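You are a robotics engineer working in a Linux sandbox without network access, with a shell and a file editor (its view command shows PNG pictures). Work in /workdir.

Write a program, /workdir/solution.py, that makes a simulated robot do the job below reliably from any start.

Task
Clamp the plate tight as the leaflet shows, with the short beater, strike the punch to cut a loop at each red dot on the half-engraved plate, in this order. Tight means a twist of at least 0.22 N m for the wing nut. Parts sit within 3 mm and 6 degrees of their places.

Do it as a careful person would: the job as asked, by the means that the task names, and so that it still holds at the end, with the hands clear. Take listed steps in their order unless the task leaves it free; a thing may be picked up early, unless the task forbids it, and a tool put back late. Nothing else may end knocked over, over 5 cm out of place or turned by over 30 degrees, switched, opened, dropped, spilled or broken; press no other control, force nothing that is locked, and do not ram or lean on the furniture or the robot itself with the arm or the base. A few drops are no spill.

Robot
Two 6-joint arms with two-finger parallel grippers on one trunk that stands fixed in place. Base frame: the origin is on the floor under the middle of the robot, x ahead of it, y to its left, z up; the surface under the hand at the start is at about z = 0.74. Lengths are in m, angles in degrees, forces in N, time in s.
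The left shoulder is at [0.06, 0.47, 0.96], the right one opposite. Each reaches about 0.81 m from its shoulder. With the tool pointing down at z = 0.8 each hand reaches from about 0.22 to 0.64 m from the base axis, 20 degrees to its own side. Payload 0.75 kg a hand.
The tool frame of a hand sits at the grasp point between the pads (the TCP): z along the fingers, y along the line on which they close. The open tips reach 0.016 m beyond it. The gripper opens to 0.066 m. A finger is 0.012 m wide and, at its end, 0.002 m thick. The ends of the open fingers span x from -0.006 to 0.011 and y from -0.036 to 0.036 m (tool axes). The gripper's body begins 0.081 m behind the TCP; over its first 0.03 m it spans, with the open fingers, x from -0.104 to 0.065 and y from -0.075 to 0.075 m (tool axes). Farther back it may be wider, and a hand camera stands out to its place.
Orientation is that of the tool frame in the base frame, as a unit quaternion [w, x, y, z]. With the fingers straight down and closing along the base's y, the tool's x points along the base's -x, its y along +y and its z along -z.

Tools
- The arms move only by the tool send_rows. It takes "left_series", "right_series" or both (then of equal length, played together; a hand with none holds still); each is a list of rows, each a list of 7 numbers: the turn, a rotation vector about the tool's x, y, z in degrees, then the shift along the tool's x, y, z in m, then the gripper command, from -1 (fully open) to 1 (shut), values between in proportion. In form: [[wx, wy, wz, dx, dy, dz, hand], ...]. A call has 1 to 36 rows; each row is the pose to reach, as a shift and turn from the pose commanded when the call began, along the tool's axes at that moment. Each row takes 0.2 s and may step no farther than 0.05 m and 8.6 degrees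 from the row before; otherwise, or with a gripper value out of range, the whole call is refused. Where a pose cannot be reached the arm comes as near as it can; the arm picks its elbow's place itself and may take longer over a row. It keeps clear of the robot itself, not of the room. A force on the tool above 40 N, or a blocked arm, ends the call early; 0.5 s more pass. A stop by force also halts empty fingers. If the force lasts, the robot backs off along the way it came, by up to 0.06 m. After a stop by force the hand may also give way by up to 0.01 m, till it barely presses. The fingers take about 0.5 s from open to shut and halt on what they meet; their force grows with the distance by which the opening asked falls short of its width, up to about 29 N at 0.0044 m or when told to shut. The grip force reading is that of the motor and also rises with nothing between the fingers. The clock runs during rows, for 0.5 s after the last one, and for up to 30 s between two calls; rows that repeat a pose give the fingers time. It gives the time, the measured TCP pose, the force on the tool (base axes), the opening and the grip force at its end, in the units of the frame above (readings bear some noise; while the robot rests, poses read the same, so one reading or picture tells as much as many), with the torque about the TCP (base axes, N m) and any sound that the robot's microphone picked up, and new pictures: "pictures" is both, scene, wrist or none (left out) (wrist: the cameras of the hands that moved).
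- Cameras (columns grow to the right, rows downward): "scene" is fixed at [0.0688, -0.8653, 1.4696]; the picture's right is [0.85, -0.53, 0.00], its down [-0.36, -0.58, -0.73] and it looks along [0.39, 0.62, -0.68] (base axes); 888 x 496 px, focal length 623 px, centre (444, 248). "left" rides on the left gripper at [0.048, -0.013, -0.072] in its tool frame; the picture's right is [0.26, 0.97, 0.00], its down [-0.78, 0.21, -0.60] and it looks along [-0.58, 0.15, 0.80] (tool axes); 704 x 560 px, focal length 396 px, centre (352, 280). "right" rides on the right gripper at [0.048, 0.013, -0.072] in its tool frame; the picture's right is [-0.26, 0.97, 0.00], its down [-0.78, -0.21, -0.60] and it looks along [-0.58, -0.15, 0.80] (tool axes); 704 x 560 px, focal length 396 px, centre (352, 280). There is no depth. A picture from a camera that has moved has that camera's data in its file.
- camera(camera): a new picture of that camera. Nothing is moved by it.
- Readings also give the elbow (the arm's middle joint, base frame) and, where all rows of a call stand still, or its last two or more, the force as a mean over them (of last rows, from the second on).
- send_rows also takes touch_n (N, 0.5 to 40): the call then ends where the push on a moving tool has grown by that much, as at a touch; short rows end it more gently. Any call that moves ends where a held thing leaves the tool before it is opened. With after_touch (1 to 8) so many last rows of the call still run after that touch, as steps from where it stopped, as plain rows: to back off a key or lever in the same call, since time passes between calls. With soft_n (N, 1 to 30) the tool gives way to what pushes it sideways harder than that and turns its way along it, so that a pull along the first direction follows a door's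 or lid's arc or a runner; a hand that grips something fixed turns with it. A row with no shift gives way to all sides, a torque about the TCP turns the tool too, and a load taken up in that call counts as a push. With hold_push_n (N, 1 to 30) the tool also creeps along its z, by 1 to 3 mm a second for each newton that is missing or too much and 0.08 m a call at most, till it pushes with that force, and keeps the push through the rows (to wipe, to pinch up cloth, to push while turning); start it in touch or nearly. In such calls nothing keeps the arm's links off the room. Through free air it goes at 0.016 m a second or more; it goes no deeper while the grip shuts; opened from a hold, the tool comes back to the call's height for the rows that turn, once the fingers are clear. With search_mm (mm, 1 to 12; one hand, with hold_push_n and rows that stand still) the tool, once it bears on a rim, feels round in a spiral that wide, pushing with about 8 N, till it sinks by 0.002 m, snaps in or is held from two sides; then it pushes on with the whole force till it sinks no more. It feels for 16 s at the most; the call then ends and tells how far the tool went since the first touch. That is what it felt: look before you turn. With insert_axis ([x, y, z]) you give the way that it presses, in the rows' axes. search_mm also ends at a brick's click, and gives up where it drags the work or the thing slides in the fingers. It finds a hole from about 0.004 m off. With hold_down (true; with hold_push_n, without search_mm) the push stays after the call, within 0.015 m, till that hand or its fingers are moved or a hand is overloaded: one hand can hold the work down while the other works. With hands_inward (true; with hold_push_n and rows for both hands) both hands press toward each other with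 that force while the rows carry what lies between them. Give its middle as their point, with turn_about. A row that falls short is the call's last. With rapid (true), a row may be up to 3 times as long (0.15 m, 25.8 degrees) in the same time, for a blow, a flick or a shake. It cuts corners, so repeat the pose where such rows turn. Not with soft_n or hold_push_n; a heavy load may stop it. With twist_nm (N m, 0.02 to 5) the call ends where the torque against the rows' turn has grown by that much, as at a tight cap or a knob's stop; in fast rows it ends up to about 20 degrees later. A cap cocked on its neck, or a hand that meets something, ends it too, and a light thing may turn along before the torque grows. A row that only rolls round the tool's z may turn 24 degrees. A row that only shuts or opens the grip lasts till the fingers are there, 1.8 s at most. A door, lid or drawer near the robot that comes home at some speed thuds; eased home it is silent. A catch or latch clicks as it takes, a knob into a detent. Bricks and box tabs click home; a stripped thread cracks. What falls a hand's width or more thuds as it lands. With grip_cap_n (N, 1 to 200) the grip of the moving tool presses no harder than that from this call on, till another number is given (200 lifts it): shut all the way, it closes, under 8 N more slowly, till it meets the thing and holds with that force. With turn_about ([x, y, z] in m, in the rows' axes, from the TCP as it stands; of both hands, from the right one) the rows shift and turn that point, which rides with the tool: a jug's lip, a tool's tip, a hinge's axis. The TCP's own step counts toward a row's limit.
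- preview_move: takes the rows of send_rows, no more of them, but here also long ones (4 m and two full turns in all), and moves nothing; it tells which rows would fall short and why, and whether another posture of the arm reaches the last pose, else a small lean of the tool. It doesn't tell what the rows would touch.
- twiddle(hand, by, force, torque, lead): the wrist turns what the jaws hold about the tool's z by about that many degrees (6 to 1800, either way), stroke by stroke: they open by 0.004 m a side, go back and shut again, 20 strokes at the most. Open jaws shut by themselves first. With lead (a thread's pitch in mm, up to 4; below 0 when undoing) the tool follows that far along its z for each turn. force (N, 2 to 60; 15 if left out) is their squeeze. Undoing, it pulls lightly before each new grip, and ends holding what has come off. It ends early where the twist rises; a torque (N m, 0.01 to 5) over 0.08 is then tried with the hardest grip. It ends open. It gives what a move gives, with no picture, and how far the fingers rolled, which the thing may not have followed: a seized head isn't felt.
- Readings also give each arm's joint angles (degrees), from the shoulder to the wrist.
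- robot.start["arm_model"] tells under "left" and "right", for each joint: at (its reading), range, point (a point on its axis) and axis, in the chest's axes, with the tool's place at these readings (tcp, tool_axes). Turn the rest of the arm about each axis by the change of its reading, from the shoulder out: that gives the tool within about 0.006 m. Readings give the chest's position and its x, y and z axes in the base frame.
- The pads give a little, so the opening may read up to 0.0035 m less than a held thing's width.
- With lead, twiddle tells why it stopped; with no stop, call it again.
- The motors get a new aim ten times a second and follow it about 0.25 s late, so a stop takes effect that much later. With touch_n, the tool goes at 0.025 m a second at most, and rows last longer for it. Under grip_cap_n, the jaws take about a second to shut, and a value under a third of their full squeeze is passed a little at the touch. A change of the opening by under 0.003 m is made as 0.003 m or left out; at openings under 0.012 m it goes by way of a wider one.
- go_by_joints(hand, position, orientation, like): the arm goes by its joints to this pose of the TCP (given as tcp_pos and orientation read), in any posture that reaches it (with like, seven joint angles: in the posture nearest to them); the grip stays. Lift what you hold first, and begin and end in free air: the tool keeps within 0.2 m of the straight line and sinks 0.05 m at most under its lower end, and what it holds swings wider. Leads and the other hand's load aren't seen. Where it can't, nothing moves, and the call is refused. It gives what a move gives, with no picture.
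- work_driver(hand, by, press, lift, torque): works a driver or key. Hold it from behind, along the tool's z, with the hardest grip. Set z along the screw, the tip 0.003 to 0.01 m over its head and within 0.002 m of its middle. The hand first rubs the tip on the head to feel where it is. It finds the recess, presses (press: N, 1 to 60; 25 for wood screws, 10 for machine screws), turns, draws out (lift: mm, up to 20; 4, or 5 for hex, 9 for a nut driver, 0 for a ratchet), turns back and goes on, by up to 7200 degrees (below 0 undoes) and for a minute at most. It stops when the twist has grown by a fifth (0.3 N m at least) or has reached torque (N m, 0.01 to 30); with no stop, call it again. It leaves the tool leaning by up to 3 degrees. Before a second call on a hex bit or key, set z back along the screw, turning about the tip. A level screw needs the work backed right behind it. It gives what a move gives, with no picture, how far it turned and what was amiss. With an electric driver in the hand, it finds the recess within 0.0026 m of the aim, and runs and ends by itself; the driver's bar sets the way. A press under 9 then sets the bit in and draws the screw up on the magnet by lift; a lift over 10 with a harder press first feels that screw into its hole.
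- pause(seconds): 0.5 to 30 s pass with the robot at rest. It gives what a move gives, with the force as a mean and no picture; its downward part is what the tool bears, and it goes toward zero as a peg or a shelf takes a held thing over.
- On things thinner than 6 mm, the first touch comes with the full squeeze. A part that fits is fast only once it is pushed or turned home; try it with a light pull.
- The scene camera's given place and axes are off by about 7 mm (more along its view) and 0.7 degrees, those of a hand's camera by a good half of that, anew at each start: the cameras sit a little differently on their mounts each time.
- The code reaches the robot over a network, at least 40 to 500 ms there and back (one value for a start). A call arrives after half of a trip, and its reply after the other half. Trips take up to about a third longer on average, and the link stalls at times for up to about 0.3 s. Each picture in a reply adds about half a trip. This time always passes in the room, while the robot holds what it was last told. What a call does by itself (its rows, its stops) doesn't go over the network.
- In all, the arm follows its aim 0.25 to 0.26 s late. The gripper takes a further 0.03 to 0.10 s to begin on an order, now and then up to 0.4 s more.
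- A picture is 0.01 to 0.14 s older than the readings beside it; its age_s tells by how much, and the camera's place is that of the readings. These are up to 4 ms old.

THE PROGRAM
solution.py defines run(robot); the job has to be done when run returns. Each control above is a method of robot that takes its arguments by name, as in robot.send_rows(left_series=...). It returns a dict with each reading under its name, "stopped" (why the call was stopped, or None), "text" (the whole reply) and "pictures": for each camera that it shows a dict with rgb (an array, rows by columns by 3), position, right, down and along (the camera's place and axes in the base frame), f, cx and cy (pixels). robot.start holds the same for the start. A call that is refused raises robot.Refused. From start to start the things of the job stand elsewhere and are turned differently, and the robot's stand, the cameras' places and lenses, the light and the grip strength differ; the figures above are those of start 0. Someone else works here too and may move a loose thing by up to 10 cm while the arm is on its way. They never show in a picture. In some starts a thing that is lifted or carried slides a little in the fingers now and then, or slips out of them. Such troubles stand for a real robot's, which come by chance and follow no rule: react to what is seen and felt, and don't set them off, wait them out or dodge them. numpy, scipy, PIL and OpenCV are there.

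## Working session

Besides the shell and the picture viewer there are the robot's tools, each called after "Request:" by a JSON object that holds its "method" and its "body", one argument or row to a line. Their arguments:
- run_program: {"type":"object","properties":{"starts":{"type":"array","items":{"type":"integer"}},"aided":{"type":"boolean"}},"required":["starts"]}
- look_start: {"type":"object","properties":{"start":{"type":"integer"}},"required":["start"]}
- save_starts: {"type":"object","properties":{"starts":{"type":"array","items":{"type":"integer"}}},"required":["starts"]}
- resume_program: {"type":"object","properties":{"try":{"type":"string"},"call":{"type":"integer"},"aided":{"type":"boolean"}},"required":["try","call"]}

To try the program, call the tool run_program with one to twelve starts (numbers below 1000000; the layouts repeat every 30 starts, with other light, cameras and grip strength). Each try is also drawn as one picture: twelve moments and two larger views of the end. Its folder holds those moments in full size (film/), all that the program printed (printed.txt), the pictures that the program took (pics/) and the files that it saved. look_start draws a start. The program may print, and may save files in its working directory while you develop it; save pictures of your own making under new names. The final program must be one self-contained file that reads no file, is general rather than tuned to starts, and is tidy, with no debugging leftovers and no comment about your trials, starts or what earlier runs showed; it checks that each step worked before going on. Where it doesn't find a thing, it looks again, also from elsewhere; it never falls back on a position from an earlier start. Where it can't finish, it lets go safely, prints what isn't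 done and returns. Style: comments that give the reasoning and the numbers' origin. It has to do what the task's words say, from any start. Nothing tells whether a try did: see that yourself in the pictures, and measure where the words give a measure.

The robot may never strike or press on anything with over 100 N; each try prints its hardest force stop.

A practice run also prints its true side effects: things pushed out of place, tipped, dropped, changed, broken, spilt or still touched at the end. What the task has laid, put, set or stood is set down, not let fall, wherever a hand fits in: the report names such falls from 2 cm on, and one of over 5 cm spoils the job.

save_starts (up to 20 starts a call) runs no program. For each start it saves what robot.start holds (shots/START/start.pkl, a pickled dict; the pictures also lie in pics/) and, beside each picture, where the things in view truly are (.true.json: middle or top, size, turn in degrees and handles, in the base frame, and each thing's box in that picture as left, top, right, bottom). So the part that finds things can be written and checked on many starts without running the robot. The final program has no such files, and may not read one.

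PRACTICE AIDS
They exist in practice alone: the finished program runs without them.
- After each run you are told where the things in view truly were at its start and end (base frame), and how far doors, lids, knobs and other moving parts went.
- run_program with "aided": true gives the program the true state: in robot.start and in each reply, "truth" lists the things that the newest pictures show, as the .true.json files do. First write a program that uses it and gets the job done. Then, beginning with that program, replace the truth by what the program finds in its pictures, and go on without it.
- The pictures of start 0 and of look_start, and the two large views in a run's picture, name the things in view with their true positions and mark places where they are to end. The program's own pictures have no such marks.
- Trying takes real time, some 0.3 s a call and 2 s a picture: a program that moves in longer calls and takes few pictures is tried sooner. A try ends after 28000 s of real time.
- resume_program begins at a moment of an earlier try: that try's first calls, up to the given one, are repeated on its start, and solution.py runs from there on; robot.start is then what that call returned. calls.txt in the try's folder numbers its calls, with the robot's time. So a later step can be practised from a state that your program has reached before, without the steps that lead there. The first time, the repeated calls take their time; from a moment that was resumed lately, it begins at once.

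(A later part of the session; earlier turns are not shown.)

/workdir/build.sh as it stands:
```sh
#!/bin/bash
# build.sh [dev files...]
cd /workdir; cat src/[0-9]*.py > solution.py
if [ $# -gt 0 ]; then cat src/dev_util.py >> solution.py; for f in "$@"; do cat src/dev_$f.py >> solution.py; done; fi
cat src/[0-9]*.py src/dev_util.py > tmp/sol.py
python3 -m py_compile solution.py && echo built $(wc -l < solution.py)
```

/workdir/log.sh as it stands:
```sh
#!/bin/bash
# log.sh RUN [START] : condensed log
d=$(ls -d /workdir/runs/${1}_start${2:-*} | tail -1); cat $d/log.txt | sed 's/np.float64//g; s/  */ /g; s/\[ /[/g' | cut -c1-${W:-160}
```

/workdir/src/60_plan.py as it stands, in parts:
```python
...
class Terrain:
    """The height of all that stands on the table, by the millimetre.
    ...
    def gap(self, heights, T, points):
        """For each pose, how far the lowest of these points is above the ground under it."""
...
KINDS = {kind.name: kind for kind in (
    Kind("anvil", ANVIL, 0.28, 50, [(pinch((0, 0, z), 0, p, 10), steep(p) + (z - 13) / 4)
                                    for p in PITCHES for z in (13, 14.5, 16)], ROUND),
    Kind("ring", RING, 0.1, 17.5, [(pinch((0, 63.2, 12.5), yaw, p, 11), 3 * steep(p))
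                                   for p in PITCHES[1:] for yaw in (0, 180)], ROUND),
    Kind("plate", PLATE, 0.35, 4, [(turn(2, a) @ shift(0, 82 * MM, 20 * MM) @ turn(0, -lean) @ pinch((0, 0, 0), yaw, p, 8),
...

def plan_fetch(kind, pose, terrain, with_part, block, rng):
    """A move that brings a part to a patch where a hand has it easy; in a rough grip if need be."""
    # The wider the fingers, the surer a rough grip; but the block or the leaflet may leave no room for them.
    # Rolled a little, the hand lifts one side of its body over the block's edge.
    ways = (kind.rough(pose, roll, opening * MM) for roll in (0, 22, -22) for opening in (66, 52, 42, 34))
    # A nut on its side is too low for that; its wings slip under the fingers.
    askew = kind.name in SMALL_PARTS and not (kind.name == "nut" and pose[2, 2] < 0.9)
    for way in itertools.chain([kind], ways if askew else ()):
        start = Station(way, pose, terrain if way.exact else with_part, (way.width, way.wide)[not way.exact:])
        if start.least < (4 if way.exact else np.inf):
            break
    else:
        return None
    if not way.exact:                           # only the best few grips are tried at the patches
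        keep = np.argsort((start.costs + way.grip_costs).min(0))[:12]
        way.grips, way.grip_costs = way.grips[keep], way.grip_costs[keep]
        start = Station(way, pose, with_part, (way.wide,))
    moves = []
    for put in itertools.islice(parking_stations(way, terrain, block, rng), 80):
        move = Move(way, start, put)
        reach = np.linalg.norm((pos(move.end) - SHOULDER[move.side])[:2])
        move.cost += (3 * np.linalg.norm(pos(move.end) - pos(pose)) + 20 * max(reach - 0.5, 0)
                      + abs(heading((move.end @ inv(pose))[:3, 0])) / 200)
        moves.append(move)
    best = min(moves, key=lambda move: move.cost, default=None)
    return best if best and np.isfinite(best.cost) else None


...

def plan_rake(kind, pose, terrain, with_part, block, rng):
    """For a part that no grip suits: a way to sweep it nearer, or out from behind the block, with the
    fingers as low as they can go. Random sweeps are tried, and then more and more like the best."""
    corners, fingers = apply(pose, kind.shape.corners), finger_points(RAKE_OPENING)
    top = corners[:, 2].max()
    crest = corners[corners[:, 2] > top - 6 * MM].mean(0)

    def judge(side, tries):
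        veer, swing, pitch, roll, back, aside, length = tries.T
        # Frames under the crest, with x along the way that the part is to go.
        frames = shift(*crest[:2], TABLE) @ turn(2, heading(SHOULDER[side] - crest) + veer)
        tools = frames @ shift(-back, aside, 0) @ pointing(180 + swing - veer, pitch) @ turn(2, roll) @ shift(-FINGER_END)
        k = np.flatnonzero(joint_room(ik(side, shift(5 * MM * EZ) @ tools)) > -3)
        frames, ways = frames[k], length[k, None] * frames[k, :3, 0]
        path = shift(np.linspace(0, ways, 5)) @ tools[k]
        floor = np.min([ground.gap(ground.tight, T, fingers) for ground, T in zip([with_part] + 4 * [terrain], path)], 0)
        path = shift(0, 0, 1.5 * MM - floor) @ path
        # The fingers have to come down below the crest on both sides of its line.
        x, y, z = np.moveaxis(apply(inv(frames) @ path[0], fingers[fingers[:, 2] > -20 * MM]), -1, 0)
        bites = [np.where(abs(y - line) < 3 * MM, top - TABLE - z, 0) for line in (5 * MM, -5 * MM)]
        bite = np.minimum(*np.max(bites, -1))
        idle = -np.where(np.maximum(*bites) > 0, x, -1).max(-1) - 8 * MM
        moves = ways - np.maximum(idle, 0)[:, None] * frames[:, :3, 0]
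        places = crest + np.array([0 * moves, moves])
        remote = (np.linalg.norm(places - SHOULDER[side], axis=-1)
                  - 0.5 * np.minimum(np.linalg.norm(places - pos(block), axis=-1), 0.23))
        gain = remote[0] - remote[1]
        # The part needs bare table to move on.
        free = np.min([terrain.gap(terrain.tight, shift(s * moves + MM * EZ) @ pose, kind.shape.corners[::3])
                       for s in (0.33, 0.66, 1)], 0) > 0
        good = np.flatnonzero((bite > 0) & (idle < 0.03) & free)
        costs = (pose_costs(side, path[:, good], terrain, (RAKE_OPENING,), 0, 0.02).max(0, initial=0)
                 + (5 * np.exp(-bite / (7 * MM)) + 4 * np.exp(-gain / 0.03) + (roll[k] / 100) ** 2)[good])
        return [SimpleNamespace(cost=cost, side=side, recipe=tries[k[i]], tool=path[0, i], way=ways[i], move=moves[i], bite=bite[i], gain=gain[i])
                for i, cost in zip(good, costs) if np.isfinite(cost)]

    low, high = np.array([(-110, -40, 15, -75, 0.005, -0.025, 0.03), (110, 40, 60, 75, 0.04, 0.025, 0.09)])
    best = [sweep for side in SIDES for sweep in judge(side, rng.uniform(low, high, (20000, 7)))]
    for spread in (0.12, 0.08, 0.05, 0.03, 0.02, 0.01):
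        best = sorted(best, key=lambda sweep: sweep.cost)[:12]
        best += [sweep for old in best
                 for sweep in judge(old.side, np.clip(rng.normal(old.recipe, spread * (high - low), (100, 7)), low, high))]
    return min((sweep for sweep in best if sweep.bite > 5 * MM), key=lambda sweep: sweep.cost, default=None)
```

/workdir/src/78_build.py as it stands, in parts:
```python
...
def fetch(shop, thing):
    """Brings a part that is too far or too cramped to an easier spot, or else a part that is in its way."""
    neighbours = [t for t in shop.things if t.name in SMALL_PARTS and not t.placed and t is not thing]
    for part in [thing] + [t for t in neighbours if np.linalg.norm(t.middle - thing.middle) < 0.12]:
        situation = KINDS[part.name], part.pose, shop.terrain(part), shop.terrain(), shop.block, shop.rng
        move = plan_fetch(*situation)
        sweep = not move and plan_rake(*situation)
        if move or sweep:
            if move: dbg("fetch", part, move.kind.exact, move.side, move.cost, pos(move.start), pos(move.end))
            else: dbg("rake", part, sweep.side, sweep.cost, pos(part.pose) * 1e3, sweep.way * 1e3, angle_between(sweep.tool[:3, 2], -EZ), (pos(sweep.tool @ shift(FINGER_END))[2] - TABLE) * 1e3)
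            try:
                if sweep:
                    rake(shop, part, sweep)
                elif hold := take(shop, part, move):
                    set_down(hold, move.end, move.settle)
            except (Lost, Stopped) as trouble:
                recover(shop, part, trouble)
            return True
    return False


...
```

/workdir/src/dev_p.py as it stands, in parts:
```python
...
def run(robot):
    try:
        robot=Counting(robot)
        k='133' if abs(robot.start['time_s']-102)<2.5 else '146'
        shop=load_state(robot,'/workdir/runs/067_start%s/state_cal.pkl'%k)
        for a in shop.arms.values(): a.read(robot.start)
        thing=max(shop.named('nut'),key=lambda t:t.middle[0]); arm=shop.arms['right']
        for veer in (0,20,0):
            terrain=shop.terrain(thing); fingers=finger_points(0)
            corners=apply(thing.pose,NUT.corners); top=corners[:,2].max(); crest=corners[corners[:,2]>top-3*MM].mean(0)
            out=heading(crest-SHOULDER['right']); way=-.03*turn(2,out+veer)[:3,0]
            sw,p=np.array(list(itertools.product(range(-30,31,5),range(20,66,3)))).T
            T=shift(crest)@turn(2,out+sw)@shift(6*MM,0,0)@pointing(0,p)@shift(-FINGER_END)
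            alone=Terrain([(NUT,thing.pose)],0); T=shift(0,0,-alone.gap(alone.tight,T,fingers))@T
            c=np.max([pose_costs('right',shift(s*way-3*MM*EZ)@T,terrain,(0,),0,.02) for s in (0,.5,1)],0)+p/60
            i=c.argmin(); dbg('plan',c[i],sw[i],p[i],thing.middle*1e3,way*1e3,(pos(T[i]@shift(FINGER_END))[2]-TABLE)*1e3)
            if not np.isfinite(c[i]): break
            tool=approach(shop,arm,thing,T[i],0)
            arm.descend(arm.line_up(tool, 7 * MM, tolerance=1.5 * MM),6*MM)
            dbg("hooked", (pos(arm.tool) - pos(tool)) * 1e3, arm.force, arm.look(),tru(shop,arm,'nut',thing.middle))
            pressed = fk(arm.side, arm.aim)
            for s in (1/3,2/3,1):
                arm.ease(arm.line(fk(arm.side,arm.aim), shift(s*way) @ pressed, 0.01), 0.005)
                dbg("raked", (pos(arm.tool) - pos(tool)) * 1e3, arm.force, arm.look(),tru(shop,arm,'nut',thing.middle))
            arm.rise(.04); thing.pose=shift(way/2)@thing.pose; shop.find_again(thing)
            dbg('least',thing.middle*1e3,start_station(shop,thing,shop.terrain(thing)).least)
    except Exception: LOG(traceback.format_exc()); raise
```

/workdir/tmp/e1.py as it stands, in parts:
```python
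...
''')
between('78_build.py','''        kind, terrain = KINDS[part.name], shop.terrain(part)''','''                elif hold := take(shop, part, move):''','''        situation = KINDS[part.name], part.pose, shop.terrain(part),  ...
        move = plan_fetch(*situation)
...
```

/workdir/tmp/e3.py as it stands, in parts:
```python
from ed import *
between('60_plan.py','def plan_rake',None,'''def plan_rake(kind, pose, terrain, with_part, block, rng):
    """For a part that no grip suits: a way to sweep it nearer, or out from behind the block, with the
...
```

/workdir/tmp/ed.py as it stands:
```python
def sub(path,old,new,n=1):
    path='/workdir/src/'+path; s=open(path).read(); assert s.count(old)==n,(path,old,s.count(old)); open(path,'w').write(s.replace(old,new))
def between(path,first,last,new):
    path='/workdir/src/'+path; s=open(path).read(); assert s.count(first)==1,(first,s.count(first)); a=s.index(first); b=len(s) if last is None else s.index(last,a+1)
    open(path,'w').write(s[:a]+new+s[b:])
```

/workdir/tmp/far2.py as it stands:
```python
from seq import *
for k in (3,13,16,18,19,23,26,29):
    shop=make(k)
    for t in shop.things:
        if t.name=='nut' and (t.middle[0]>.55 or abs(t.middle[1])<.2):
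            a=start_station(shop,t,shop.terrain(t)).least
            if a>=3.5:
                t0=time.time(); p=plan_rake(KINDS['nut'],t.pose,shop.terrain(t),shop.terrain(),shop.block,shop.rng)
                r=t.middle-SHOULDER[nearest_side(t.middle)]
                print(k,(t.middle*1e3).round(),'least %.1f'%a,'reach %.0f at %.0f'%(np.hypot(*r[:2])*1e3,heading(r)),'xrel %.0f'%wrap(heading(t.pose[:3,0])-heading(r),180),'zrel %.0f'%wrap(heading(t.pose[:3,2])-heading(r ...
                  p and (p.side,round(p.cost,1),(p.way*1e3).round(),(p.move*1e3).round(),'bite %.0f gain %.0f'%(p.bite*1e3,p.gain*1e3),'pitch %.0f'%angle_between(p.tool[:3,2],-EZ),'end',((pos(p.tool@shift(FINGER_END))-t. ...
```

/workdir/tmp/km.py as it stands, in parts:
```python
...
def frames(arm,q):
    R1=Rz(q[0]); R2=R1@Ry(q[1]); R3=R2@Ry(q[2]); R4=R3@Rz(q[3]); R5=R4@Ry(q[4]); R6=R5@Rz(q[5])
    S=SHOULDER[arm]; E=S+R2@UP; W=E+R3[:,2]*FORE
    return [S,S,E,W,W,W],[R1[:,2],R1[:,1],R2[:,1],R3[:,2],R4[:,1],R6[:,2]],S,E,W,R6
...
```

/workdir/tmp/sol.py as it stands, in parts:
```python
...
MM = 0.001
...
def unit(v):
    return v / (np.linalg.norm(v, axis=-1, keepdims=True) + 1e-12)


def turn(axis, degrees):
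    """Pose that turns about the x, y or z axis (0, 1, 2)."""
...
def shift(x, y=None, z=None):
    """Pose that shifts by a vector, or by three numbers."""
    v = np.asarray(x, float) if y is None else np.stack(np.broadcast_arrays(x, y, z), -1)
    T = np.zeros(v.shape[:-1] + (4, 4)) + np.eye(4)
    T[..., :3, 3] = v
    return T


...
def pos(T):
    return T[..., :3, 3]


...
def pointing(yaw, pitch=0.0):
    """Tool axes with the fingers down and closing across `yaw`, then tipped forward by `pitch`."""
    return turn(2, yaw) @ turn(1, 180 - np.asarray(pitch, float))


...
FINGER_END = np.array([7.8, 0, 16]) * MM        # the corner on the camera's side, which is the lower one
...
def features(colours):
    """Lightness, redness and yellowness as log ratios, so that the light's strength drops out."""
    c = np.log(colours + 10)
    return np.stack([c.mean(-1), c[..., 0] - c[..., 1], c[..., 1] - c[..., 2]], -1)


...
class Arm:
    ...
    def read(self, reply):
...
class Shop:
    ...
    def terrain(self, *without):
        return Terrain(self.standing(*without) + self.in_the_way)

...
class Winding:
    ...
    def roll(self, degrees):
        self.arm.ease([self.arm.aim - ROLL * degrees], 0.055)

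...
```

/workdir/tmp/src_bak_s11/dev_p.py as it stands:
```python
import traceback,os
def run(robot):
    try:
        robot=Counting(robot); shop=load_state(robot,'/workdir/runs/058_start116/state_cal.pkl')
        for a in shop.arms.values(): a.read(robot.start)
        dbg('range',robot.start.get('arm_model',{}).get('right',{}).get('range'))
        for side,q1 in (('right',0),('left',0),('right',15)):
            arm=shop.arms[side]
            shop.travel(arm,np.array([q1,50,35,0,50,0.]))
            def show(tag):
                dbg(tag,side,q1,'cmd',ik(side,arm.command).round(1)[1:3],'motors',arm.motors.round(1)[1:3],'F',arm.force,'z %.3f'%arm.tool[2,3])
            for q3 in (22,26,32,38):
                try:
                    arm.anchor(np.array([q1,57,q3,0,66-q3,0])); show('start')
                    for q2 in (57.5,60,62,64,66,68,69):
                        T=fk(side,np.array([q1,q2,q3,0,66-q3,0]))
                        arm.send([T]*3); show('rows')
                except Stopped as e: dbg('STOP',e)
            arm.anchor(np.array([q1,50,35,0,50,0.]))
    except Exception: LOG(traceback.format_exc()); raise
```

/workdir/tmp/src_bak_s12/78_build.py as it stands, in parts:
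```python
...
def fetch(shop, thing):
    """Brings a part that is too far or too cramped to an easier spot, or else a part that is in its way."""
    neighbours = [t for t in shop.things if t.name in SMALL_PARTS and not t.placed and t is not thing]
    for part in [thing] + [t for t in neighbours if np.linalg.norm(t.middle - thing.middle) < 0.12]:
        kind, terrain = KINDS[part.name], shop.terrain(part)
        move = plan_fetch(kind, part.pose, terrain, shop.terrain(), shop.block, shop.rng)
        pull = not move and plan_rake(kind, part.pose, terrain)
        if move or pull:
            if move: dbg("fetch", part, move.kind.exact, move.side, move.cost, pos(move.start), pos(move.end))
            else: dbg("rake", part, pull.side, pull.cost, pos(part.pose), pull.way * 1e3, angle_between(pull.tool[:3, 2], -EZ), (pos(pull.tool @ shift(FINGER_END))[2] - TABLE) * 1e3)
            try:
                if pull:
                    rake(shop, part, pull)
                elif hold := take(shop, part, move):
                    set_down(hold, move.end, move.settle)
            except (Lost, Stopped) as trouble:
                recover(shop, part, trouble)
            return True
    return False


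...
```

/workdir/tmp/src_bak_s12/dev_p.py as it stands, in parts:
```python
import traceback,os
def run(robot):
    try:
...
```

View /workdir/tmp/a.png

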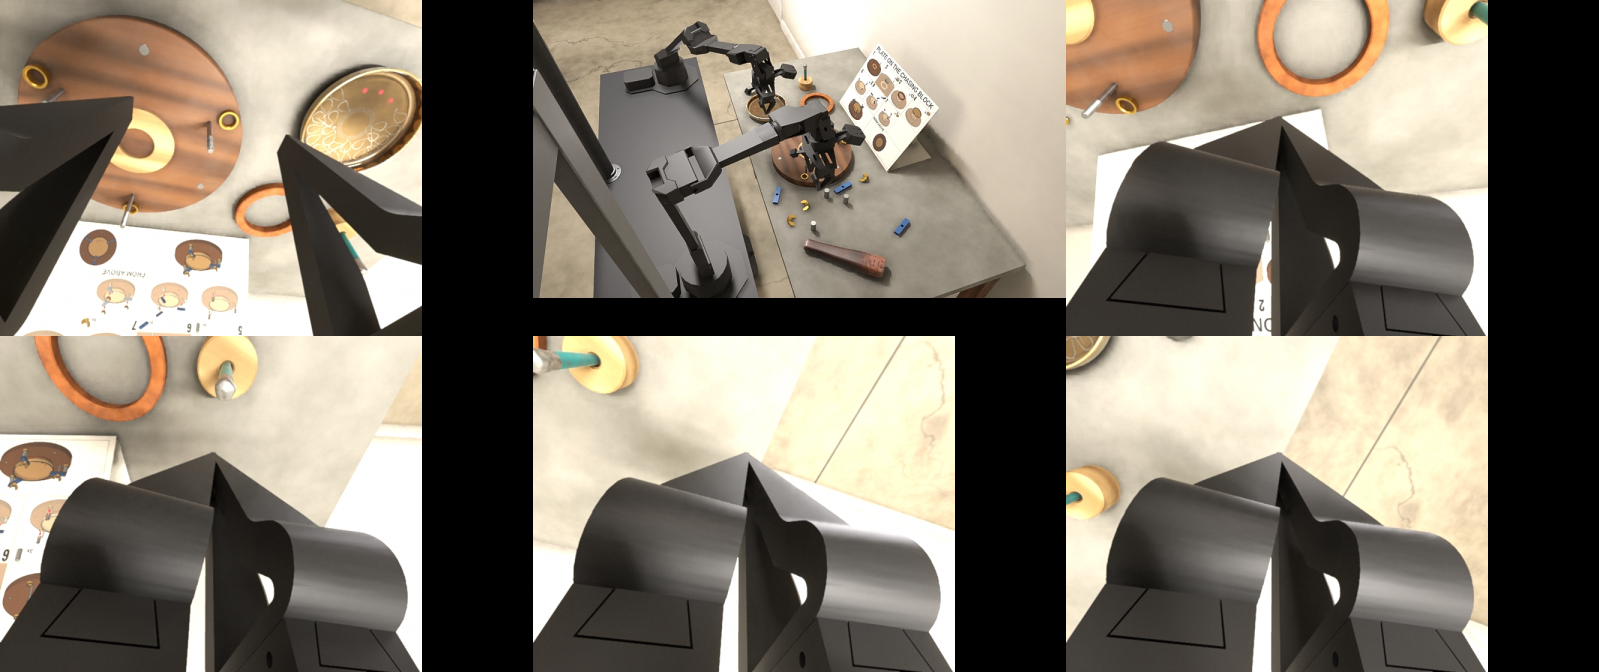

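```bash
cd /workdir; ./log.sh 068; sed -n 1,125p src/30_vision.py
```

```text
[48 102s] plan inf -30 20 [634.73 -38.89 744.52] [-24.03 -17.96 -0. ] 14.82


# ----------------------------------------------------------------------------------------------
# Fitting shapes to pictures
# ----------------------------------------------------------------------------------------------

def features(colours):
    """Lightness, redness and yellowness as log ratios, so that the light's strength drops out."""
    c = np.log(colours + 10)
    return np.stack([c.mean(-1), c[..., 0] - c[..., 1], c[..., 1] - c[..., 2]], -1)


def sample(image, uv):
    """The image at pixel positions of any array shape."""
    flat = uv.reshape(-1, 2).astype(np.float32)
    rows = np.resize(flat, (len(flat) // 1000 + 1, 1000, 2))
    values = cv2.remap(image, rows[..., 0], rows[..., 1], cv2.INTER_LINEAR, borderMode=cv2.BORDER_REPLICATE)
    return values.reshape(rows.shape[0] * 1000, -1)[:len(flat)].reshape(uv.shape[:-1] + image.shape[2:])


class View:
    """A picture from a hand camera, with the arm's state when it was taken."""

    def __init__(self, arm, picture):
        self.arm, self.motors, self.opening = arm, arm.motors.copy(), arm.opening
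        self.image = cv2.GaussianBlur(picture["rgb"].astype(np.float32), (0, 0), 0.6)
        light = features(self.image)[..., 0]
        self.grain = np.median(abs(light - cv2.GaussianBlur(light, (0, 0), 2))[light > np.median(light)])
        self.f = picture["f"]
        self.centre = np.array([picture["cx"], picture["cy"]]) - 0.5     # pixels count from their middles
        self.locate()

    def locate(self):
        """Takes the camera's place from the arm's latest calibration."""
        self.tool = fk(self.arm.side, self.motors + self.arm.offsets)
        self.camera = self.tool @ self.arm.mount

    def project(self, points):
        v = (points - pos(self.camera)) @ self.camera[:3, :3]
        return v[..., :2] / np.maximum(v[..., 2:], 0.005) * self.f + self.centre

    def inside(self, uv, border=0.0):
        size = np.array(self.image.shape[1::-1])
        return ((uv > border) & (uv < size - 1 - border)).all(-1)

    def on_plane(self, uv, z):
        """Where the rays through these pixels meet the level plane at height z."""
        d = (np.asarray(uv, float) - self.centre) / self.f
        rays = np.concatenate([d, np.ones(d.shape[:-1] + (1,))], -1) @ self.camera[:3, :3].T
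        return pos(self.camera) + rays * ((z - pos(self.camera)[2]) / np.minimum(rays[..., 2:], -1e-3))

    def fingers(self):
        return [(SLIM_FINGER, self.tool @ T) for T in both_fingers(self.opening)]

    def hidden(self, points, others=(), margin=1.5 * MM):
        """Which points lie behind the camera's own fingers or behind other (solid, pose) pairs."""
        hidden = np.zeros(len(points), bool)
        for solid, T in self.fingers() + list(others):
            back = inv(T)
            hidden |= solid.hides(apply(back, pos(self.camera)[None])[0], apply(back, points), margin)
        return hidden

    def runs_across(self, uv, normals):
        """Whether the picture changes along the normals there, and not so much sideways."""
        spots = uv[:, None] + np.array([[-1], [0], [1]]) * normals[:, None]
        changes = [(features(sample(self.image, spots + way[:, None]))
                    - features(sample(self.image, spots - way[:, None]))) ** 2
                   for way in (1.5 * normals, 1.5 * normals[:, ::-1] * [1, -1])]
        return changes[0].sum((1, 2)) > 3 * changes[1].sum((1, 2))

    def find_edges(self, uv, normals, contrasts, reach):
        """Along each normal, the offset in pixels of the best edge within reach, and its strength."""
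        t = np.arange(-reach - 2.5, reach + 2.51, 0.5)
        line = uv[:, None] + t[:, None] * normals[:, None]
        along = (normals[:, ::-1] * [1, -1])[:, None]
        profile = sum(sample(self.image, line + s * along) for s in (-1, 0, 1)) / 3
        F = features(profile)
        step = (F[:, 1:-9] + F[:, 3:-7] - F[:, 7:-3] - F[:, 9:-1]) / 2
        # Where no contrast is known any step counts, less the gentle slope of a shadow round it.
        slope = (F[:, :-10] + F[:, 1:-9] - F[:, 3:-7] - F[:, 2:-8]
                 + F[:, 7:-3] + F[:, 8:-2] - F[:, 9:-1] - F[:, 10:]) / 2
        strength = np.where(contrasts.any(1)[:, None], (step * contrasts[:, None]).sum(-1),
                            np.linalg.norm((step - 0.5 * slope) * [1.5, 1.5, 1], axis=-1))
        t = t[5:-5]
        best = np.argmax(strength * (1 - 0.4 * (t / reach) ** 2), 1)
        k = np.arange(len(best))
        # The logarithm would pull an edge to its dark side, so the plain colours place it.
        window = profile[k[:, None], best[:, None] + np.arange(1, 10)]
        fall = np.einsum("nkc,nc->nk", window[:, :-1] - window[:, 1:], window[:, 0] - window[:, -1])
        fall = np.maximum(fall, 0) ** 2
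        fine = fall @ (np.arange(8) - 3.5) * 0.5 / (fall.sum(1) + 1e-9)
        return t[best] + fine, strength[k, best]


def outline(view, shape, T, spacing=4.0):
    """Points on a shape's edges as a view sees it: in its own frame, with normals and contrasts."""
    eye = apply(inv(T), pos(view.camera)[None])[0]
    found = []
    for solid in shape.outlined:
        uv = view.project(apply(T, solid.corners))
        a = cv2.convexHull(uv.astype(np.float32), returnPoints=False)[:, 0]
        b = np.roll(a, -1)
        length = np.linalg.norm(uv[b] - uv[a], axis=1)
        ends = np.cumsum(length)
        s = np.arange(0, ends[-1], max(spacing, ends[-1] / 150))
        k = np.searchsorted(ends, s, side="right")
        part = (1 - (ends[k] - s) / length[k])[:, None]
        points = solid.corners[a[k]] * (1 - part) + solid.corners[b[k]] * part
        normals = unit((uv[b] - uv[a])[k][:, ::-1] * [1, -1])
        normals *= np.sign(((uv[a[k]] - uv.mean(0)) * normals).sum(1))[:, None]
        keep = np.ones(len(points), bool)
        for other in shape.solids:
            if other is not solid:
                # Outlines of one material merge, so there the solid behind counts too.
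                merge = other.contrast == solid.contrast
                keep &= ~other.hides(eye, eye + (points - eye) * (2 if merge else 0.99), 0.2 * MM)
        found.append((points[keep], normals[keep], solid.contrast))
    for rim in shape.rims:
        if (eye - rim.centre)[2] * rim.facing <= 0:
            continue
        pixels = 2 * np.pi * rim.radius * view.f / np.linalg.norm(eye - rim.centre)
        out = circle(1, 0, n=int(np.clip(pixels / spacing, 12, 200)))
        points = rim.centre + rim.radius * out
        toward = (unit(eye - points) * out).sum(1)
        keep = {"near": toward > 0.03, "far": toward < -0.03, "all": toward > -2}[rim.half]
```

```bash
cd /workdir/tmp; cat ../runs/067_start136/pics/034_left.json; ls ../runs/067_start136/pics/*_left.png | sed -n '7,10p'; python3 - <<'EOF'
from sol import *
import glob
f=sorted(glob.glob('../runs/067_start136/pics/*_left.png'))
im=cv2.imread(f[7])[:,:,::-1].astype(float)
for n,(u,v) in dict(stand=(350,40),stand2=(405,60),ring=(150,125),table=(300,150),table2=(500,100)).items():
    c=im[v-3:v+4,u-3:u+4].mean((0,1)); print(n,c,features(c))
im=cv2.imread(f[8])[:,:,::-1].astype(float)
for n,(u,v) in dict(stand=(110,70),table=(200,120)).items():
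    c=im[v-3:v+4,u-3:u+4].mean((0,1)); print(n,c,features(c))
EOF
cat rv.py | head -30; ls ../runs/*/state_cal.pkl | wc -l; ls ../shots | wc -l
```

```text
{"position": [0.3064, 0.0198, 1.1042], "right": [0.2747, 0.9569, -0.0944], "down": [0.7408, -0.1481, 0.6552], "along": [0.613, -0.2499, -0.7496], "f": 395.8, "cx": 352.0, "cy": 280.0, "age_s": 0.075}../runs/067_start136/pics/049_left.png
../runs/067_start136/pics/051_left.png
../runs/067_start136/pics/054_left.png
../runs/067_start136/pics/056_left.png
stand [254.29 217.18 145.76] [5.35 0.15 0.38]
stand2 [254.76 221.27 149.59] [5.36 0.14 0.37]
ring [196.12 118.2   73.18] [4.87 0.47 0.43]
table [185.22 173.53 152.08] [5.19 0.06 0.12]
table2 [240.49 228.43 205.1 ] [5.46 0.05 0.1 ]
stand [254.69 254.53 174.45] [5.46 0.   0.36]
table [252.12 239.24 214.37] [5.5  0.05 0.11]
from sol import *
import glob,json,sys,os
def run_dir(r): 
    r=str(r); return glob.glob('/workdir/runs/%03d_start'%int(r.split(':')[0])+(r.split(':')[1] if ':' in r else '*'))[0]
def state(r,name): return load_state(None,run_dir(r)+'/state_%s.pkl'%name)
def pics(r): return sorted(f[:-5] for f in glob.glob(run_dir(r)+'/pics/*.json') if 'scene' not in f and 'true' not in f)
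def pic_view(shop,f,opening=.066):
    j=json.load(open(f+'.json')); side=f.split('_')[-1]; a=shop.arms[side]
    C=shift(j['position']); C[:3,:3]=Rotation.from_matrix(np.array([j[k] for k in('right','down','along')]).T).as_matrix()
    a.motors=ik(side,C@inv(a.nominal_mount)); a.opening=opening; j['rgb']=cv2.imread(f+'.png')[:,:,::-1]
    return View(a,j)
33
40
```

```bash
cd /workdir; python3 - <<'EOF'
s=open('src/dev_p.py').read()
s=s.replace("sw,p=np.array(list(itertools.product(range(-30,31,5),range(20,66,3)))).T","sw,p,ro=np.array(list(itertools.product(range(-30,31,5),range(20,66,3),(0,15,30,45,-15,-30)))).T")
s=s.replace("@pointing(0,p)@shift(-FINGER_END)","@pointing(0,p)@turn(2,ro)@shift(-FINGER_END)").replace("+p/60","+p/60+abs(ro)/45").replace("sw[i],p[i],","sw[i],p[i],ro[i],")
s=s.replace("for veer in (0,20,0):","for veer in ((45,45,20) if k=='133' else (0,-20,0)):")
open('src/dev_p.py','w').write(s)
EOF
./build.sh p
```

```text
built 2994
```

Request:
{"method": "resume_program", "body": {
  "try": "runs/067_start133",
  "call": 48,
  "aided": true
}}

```text
start 133: the program ran to its end; ended at 204 s after 56 calls; force stops 0; side effects: none; picture: runs/069_start133/film.png
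truly, at the start (base frame, m): round anvil middle [0.313, 0.175, 0.749], turned -50.0 degrees; leather ring middle [0.566, 0.311, 0.749], turned -117.0 degrees; half-engraved plate middle [0.351, 0.322, 0.754], turned -91.0 degrees; heel post middle [0.555, -0.118, 0.76], turned 40.0 degrees; clamp strap middle [0.412, -0.156, 0.746], turned 111.0 degrees; heel post middle [0.317, -0.271, 0.76], turned -46.0 degrees; clamp strap middle [0.49, -0.245, 0.746], turned -152.0 degrees; heel post middle [0.288, -0.151, 0.76], turned -42.0 degrees; clamp strap middle [0.579, -0.2, 0.746], turned -166.0 degrees; wing nut middle [0.318, -0.095, 0.747], turned -37.0 degrees; wing nut middle [0.631, -0.044, 0.747], turned 136.0 degrees; wing nut middle [0.416, -0.281, 0.747], turned -3.0 degrees; short beater middle [0.652, -0.424, 0.762], turned 50.0 degrees
truly, at the end (base frame, m): round anvil middle [0.313, 0.175, 0.749], turned -50.0 degrees; leather ring middle [0.566, 0.311, 0.749], turned -117.0 degrees; half-engraved plate middle [0.351, 0.322, 0.754], turned -91.0 degrees; heel post middle [0.555, -0.118, 0.76], turned 40.0 degrees; clamp strap middle [0.412, -0.156, 0.746], turned 111.0 degrees; clamp strap middle [0.49, -0.245, 0.746], turned -152.0 degrees; clamp strap middle [0.579, -0.2, 0.746], turned -166.0 degrees; wing nut middle [0.606, -0.063, 0.753], turned 152.0 degrees; short beater middle [0.652, -0.424, 0.762], turned 50.0 degrees; leaflet middle [0.79, 0.077, 0.873], turned -85.0 degrees; teal punch middle [0.556, 0.471, 0.806], turned -52.0 degrees; punch stand middle [0.555, 0.473, 0.761], turned -52.0 degrees
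```

Request:
{"method": "resume_program", "body": {
  "try": "runs/067_start146",
  "call": 47,
  "aided": true
}}

```text
start 146: the program ran to its end; ended at 193 s after 59 calls; force stops 0; side effects: none; picture: runs/070_start146/film.png
truly, at the start (base frame, m): round anvil middle [0.422, 0.453, 0.749], turned 86.0 degrees; leather ring middle [0.606, 0.258, 0.749], turned -86.0 degrees; half-engraved plate middle [0.402, 0.26, 0.754], turned 11.0 degrees; heel post middle [0.419, -0.132, 0.76], turned 154.0 degrees; clamp strap middle [0.498, -0.184, 0.746], turned -134.0 degrees; heel post middle [0.651, -0.228, 0.76], turned 49.0 degrees; clamp strap middle [0.508, -0.342, 0.746], turned 137.0 degrees; heel post middle [0.644, -0.085, 0.76], turned -64.0 degrees; clamp strap middle [0.68, -0.286, 0.746], turned -172.0 degrees; wing nut middle [0.365, -0.139, 0.747], turned 74.0 degrees; wing nut middle [0.755, -0.262, 0.747], turned 65.0 degrees; wing nut middle [0.32, -0.03, 0.747], turned -70.0 degrees; short beater middle [0.563, -0.441, 0.762], turned 12.0 degrees
truly, at the end (base frame, m): round anvil middle [0.422, 0.453, 0.749], turned 86.0 degrees; leather ring middle [0.606, 0.258, 0.749], turned -86.0 degrees; half-engraved plate middle [0.402, 0.26, 0.754], turned 11.0 degrees; heel post middle [0.419, -0.132, 0.76], turned 154.0 degrees; clamp strap middle [0.498, -0.184, 0.746], turned -134.0 degrees; heel post middle [0.651, -0.228, 0.76], turned 49.0 degrees; clamp strap middle [0.508, -0.342, 0.746], turned 137.0 degrees; clamp strap middle [0.679, -0.286, 0.746], turned -172.0 degrees; wing nut middle [0.365, -0.139, 0.747], turned 74.0 degrees; wing nut middle [0.685, -0.262, 0.753], turned 151.0 degrees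; wing nut middle [0.32, -0.03, 0.747], turned -70.0 degrees; short beater middle [0.563, -0.441, 0.762], turned 12.0 degrees; leaflet middle [0.83, 0.009, 0.873], turned -80.0 degrees; teal punch middle [0.687, 0.407, 0.806], turned -125.0 degrees
```

```bash
cd /workdir; ./log.sh 069 | grep -v "line_up\|descend"; ./log.sh 070 | grep -v "line_up\|descend"
```

```text
[48 102s] plan 2.956 -10 41 30 [634.73 -38.89 744.52] [-4.3 -29.69 -0. ] 15.48
[51 114s] take nut m0.98/107 [-1.1 -0.6 3.2] #1
[57 121s] hooked [1.62 1.26 -4.96] [-11.3 -10. 4.4] [169.8 -91.5 -23.4] y133.0 t99 #2
[59 124s] raked [-2.14 -9.65 -6.23] [12.6 11. -6.1] [166.8 -93.5 -23.4] y125.0 t110 #3
[61 126s] raked [-3.35 -20.16 -5.57] [12.3 10.3 -4.4] [166.8 -93.5 -23.4] y125.0 t110 #4
[63 128s] raked [-5.08 -29.14 -6.14] [12.6 9.5 -4.7] [166.8 -93.5 -23.4] y125.0 t110 #5
[68 139s] find nut 0 [(0.97)] [616.77 -50.43 750.65] [0. 0.94 -0.34]
[68 139s] least [626.55 -43.51 746.29] inf
[68 139s] plan 2.092 -10 38 15 [626.55 -43.51 746.29] [-4.18 -29.71 -0. ] 16.75
[70 149s] take nut m0.98/104 [-0.2 0.4 1.4] #6
[75 155s] hooked [1.23 0.68 -0.97] [-0.9 0.2 2.3] [165.8 -93.5 -23.4] y125.0 t104 #7
[77 158s] raked [-4.4 -13.09 -7.52] [12.6 12.4 -4.4] [163.8 -92.5 -23.4] y118.0 t110 #8
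[79 160s] raked [-5.21 -23.12 -6.19] [11.4 10.6 -5.4] [163.8 -92.5 -23.4] y118.0 t110 #9
[81 163s] raked [-6.86 -31.28 -8.11] [11.5 10.9 -5. ] [163.8 -92.5 -23.4] y118.0 t110 #10
[86 172s] find nut 0 [(0.99)] [614.09 -48.24 749.61] [0. 0.94 -0.34]
[86 172s] least [624.67 -42.62 745.25] inf
[86 172s] plan 2.247 10 38 0 [624.67 -42.62 745.25] [-16.23 -25.23 -0. ] 15.55
[88 181s] take nut m0.91/103 [-1.1 0.7 1.6] #11
[93 187s] hooked [0.34 0.95 -1.1 ] [-12.6 -9.2 5. ] [162.8 -94.5 -23.4] y119.0 t99 #12
[95 190s] raked [-5.92 -9.94 1.58] [12.9 9.8 -1.2] [161.8 -97.5 -20.4] y124.0 t82 #13
[97 192s] raked [-12.53 -17.05 0.1 ] [10.5 8.6 -0.5] [156.8 -103.5 -15.4] y139.0 t50 #14
[99 195s] raked [-19.37 -28.76 -9.16] [12.4 8.3 -5. ] [148.8 -108.5 -17.4] y152.0 t0 #15
[104 204s] find nut 0 [(0.89)] [608.67 -58.17 739.8 ] [-0. -0. 1.]
[104 204s] least [608.66 -58.19 752.55] inf
[47 96s] plan 2.118 0 44 0 [756.64 -262.85 747.01] [-28.68 -8.8 -0. ] 17.95
[50 106s] take nut m0.85/106 [-0.8 -0.9 2. ] #1
[58 115s] hooked [1.49 -2.04 -2.4 ] [-14.1 -5.6 5.6] [248.8 -300.7 -23.4] y65.0 t100 #2
[60 117s] raked [-6.56 -4.74 0.42] [16.3 5.3 -2. ] [246.8 -301.7 -21.4] y67.0 t91 #3
[62 120s] raked [-16.4 -6.44 0.75] [15. 5.2 -1.5] [243.8 -302.7 -18.4] y75.0 t76 #4
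[64 122s] raked [-28.83 -9.46 -7.84] [14.1 4.9 -5.4] [229.7 -296.8 -17.4] y111.0 t0 #5
[66 127s] ADRIFT right 0.044 [0.09 -0.8 -0.83 -0.24 0.74 -0. ] [18. 48. 28. -0. 89. 1.]
[68 129s] anchor [-0.01 -0.04 0.23 0.01 -0.1 0. ]
[70 132s] find nut 0 [(0.95)] [734.88 -259.96 741.32] [0. -0. 1.]
[70 132s] least [734.85 -259.98 754.07] 1.988
[70 132s] plan 1.867 20 47 0 [734.85 -259.98 754.07] [-29.97 1.42 -0. ] 16.7
[72 141s] take nut m0.90/154 [-0.8 -0.3 1.8] #6
[77 146s] hooked [0.39 0.32 -3.82] [-1.7 0.2 3.2] [229.7 -296.8 -17.4] y111.0 t0 #7
[79 149s] raked [-11.45 -0.64 -6.66] [13.7 2.2 -4.4] [223.7 -296.9 -17.4] y112.0 t0 #8
[81 151s] raked [-22.32 -0.76 -6.75] [13.8 2.6 -4.5] [212.7 -296.9 -17.4] y112.0 t0 #9
[83 153s] raked [-32.04 -1.64 -6.72] [12.5 1.9 -5.4] [202.7 -297. -17.4] y118.0 t0 #10
[88 162s] find nut 0 [(0.93)] [708.26 -259.28 741.19] [0. -0. 1.]
[88 162s] least [708.23 -259.32 753.94] inf
[88 162s] plan 1.312 25 44 0 [708.23 -259.32 753.94] [-28.53 -9.27 -0. ] 15.96
[90 171s] take nut m0.95/130 [-0.9 -0.2 1.8] #11
[95 177s] hooked [-0.32 1.82 -3.63] [-13.1 -2.8 4.6] [202.7 -297. -17.4] y118.0 t0 #12
[97 179s] raked [-9.55 -2.57 -5.29] [13.2 3. -5.9] [198.7 -297. -17.4] y128.0 t0 #13
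[99 182s] raked [-19.19 -5.9 -4.9 ] [8.8 1.8 -4.2] [189.7 -298.1 -17.4] y145.0 t0 #14
[101 184s] raked [-28.78 -8.79 -4.77] [11.6 1.9 -4.6] [180.8 -301.1 -17.4] y150.0 t0 #15
[106 193s] find nut 0 [(0.86)] [684.62 -263.48 742.7 ] [-0. -0. 1.]
[106 193s] least [684.61 -263.48 755.45] 1.604
```

```bash
cd /workdir/tmp; cat > e4.py <<'EOF'
from ed import *
sub('60_plan.py','def plan_rake(kind, pose, terrain, with_part, block, rng):','def plan_rake(kind, pose, terrain, block, rng):')
sub('60_plan.py','''    top = corners[:, 2].max()
    crest =''','''    top, alone = corners[:, 2].max(), Terrain([(kind.shape, pose)], 0)
    crest =''')
sub('60_plan.py','''        floor = np.min([ground.gap(ground.tight, T, fingers) for ground, T in zip([with_part] + 4 * [terrain], path)], 0)
        path = shift(0, 0, 1.5 * MM - floor) @ path
''','''        # The fingers pass 1.5 mm over all else, but may press on the part with 2 mm of overtravel.
        room = [terrain.gap(terrain.tight, T, fingers) - 1.5 * MM for T in path]
        path = shift(0, 0, -np.min(room + [alone.gap(alone.tight, path[0], fingers) + 2 * MM], 0)) @ path
''')
sub('60_plan.py','''        moves = ways - np.maximum(idle, 0)[:, None] * frames[:, :3, 0]
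''','''        # A finger's tapering side pushes the part ahead as well, by about 0.4 of the way.
        drift = 0.4 * abs(np.sin(np.radians(swing - veer)))[k, None] * unit(path[0, :, :3, 2] * [1, 1, 0])
        moves = (length[k] - np.maximum(idle, 0))[:, None] * (frames[:, :3, 0] + drift)
''')
sub('60_plan.py','''        good = np.flatnonzero((bite > 0) & (idle < 0.03) & free)''','''        good = np.flatnonzero((bite > 0) & (idle < 0.02) & free)''')
sub('60_plan.py','''    return min((sweep for sweep in best if sweep.bite > 5 * MM), key=lambda sweep: sweep.cost, default=None)''',
'''    useful = [sweep for sweep in best if sweep.bite > 4 * MM and sweep.gain > 0.015]
    return min(useful, key=lambda sweep: sweep.cost, default=None)''')
sub('60_plan.py','''(-110, -40, 15, -75, 0.005, -0.025, 0.03), (110, 40, 60, 75, 0.04, 0.025, 0.09)''','''(-100, -40, 15, -75, 0, -0.025, 0.03), (100, 40, 60, 75, 0.035, 0.025, 0.09)''')
sub('60_plan.py','''def plan_fetch(kind, pose, terrain, with_part, block, rng):''','''def plan_fetch(kind, pose, terrain, with_part, block, rng):''')
sub('78_build.py','''        situation = KINDS[part.name], part.pose, shop.terrain(part), shop.terrain(), shop.block, shop.rng
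        move = plan_fetch(*situation)
        sweep = not move and plan_rake(*situation)
''','''        kind, terrain = KINDS[part.name], shop.terrain(part)
        move = plan_fetch(kind, part.pose, terrain, shop.terrain(), shop.block, shop.rng)
        sweep = not move and plan_rake(kind, part.pose, terrain, shop.block, shop.rng)
''')
EOF
python3 e4.py; cd ..; ./build.sh r; cd tmp; sed -i 's/shop.terrain(t),shop.terrain(),shop.block/shop.terrain(t),shop.block/' far2.py; python3 far2.py 2>&1 | sed 's/np.float64//g; s/array//g; s/  */ /g'
```

```text
built 2984
3 [ 684. -164. 747.] least inf reach 695 at 26 xrel 50 zrel 140 ('right', (3.7), ([-21., -76., 0.]), ([ -3., -65., 0.]), 'bite 11 gain 39', 'pitch 40', 'end', ([19., -5., 7.]), ([23., 66., 47., 11., 28., 42.])) 4s
13 [631. -44. 747.] least inf reach 712 at 37 xrel -81 zrel 9 ('right', (3.8), ([-13., -89., 0.]), ([ -3., -75., 0.]), 'bite 7 gain 61', 'pitch 40', 'end', ([-11., 12., 11.]), ([34., 67., 42., 21., 34., 16.])) 4s
16 [ 649. -228. 747.] least inf reach 637 at 22 xrel 14 zrel 104 ('right', (1.2), ([-75., -50., 0.]), ([-74., -49., 0.]), 'bite 19 gain 83', 'pitch 28', 'end', ([24., 10., 2.]), ([ 20., 62., 51., 11., 40., -20.])) 8s
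18 [ 703. -265. 747.] least inf reach 675 at 18 xrel -41 zrel -131 ('right', (1.8), ([-73., -53., 0.]), ([-72., -52., 0.]), 'bite 16 gain 80', 'pitch 46', 'end', ([25., 24., 4.]), ([ 14., 65., 51., 41., 26., -56.])) 6s
19 [ 620. -220. 747.] least inf reach 613 at 24 xrel -64 zrel -154 ('right', (1.2), ([-48., -49., 0.]), ([-48., -49., 0.]), 'bite 18 gain 70', 'pitch 28', 'end', ([26., 27., 2.]), ([ 22., 59., 56., 16., 40., -42.])) 8s
23 [ 683. -151. 747.] least inf reach 700 at 27 xrel 49 zrel -41 ('right', (3.0), ([-38., -69., 0.]), ([-30., -62., 0.]), 'bite 12 gain 52', 'pitch 38', 'end', ([-1., 16., 8.]), ([ 26., 68., 41., 18., 36., -49.])) 5s
26 [ 755. -262. 747.] least inf reach 725 at 17 xrel 48 zrel -42 ('right', (4.2), ([-43., -52., 0.]), ([-35., -47., 0.]), 'bite 8 gain 45', 'pitch 49', 'end', ([-1., 15., 13.]), ([ 14., 68., 45., 34., 23., -44.])) 3s
```

```bash
cd /workdir/tmp; cat > e5.py <<'EOF'
from ed import *
between('60_plan.py','''        # A finger's tapering side pushes''','''        places = crest +''','''        # A finger's tapering side pushes the part ahead as well, by about 0.4 of the way, till it is past the tip.
        ahead, drift = unit(path[0, :, :3, 2] * [1, 1, 0]), 0.4 * abs(np.sin(np.radians(swing - veer)))[k]
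        past = ((pos(path[0] @ shift(FINGER_END)) - crest) * ahead).sum(-1)
        travel = np.minimum(length[k] - np.maximum(idle, 0), np.maximum(past, 0) / (drift + 0.05))
        moves = travel[:, None] * (frames[:, :3, 0] + drift[:, None] * ahead)
''')
sub('60_plan.py','''(roll[k] / 100) ** 2)[good])''','''(roll[k] / 100) ** 2 + 3 * length[k])[good])''')
EOF
python3 e5.py; cd ..; ./build.sh r; cd tmp; python3 far2.py 2>&1 | sed 's/np.float64//g; s/array//g; s/  */ /g'
```

```text
built 2986
3 [ 684. -164. 747.] least inf reach 695 at 26 xrel 50 zrel 140 ('right', (4.4), ([-42., -68., 0.]), ([-35., -62., 0.]), 'bite 8 gain 53', 'pitch 40', 'end', ([10., 20., 10.]), ([24., 68., 40., 19., 34., 20.])) 5s
13 [631. -44. 747.] least inf reach 712 at 37 xrel -81 zrel 9 ('right', (4.3), ([-10., -65., 0.]), ([ -2., -55., 0.]), 'bite 10 gain 47', 'pitch 41', 'end', ([-9., 19., 10.]), ([35., 69., 40., 21., 33., 27.])) 5s
16 [ 649. -228. 747.] least inf reach 637 at 22 xrel 14 zrel 104 ('right', (1.5), ([-73., -49., 0.]), ([-73., -49., 0.]), 'bite 19 gain 82', 'pitch 28', 'end', ([24., 8., 2.]), ([ 20., 62., 51., 10., 40., -17.])) 9s
18 [ 703. -265. 747.] least inf reach 675 at 18 xrel -41 zrel -131 ('right', (2.0), ([-70., -53., 0.]), ([-70., -53., 0.]), 'bite 16 gain 78', 'pitch 44', 'end', ([22., 24., 4.]), ([ 14., 65., 51., 36., 27., -50.])) 7s
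19 [ 620. -220. 747.] least inf reach 613 at 24 xrel -64 zrel -154 ('right', (1.4), ([-47., -46., 0.]), ([-47., -46., 0.]), 'bite 18 gain 66', 'pitch 27', 'end', ([23., 26., 2.]), ([ 22., 58., 57., 15., 40., -39.])) 9s
23 [ 683. -151. 747.] least inf reach 700 at 27 xrel 49 zrel -41 ('right', (3.1), ([-36., -43., 0.]), ([-33., -40., 0.]), 'bite 13 gain 45', 'pitch 42', 'end', ([ 7., 18., 7.]), ([ 26., 67., 45., 20., 28., -28.])) 5s
26 [ 755. -262. 747.] least inf reach 725 at 17 xrel 48 zrel -42 ('right', (4.8), ([-30., -36., 0.]), ([-24., -33., 0.]), 'bite 8 gain 31', 'pitch 48', 'end', ([ 2., 10., 13.]), ([ 14., 68., 44., 26., 24., -34.])) 3s
```

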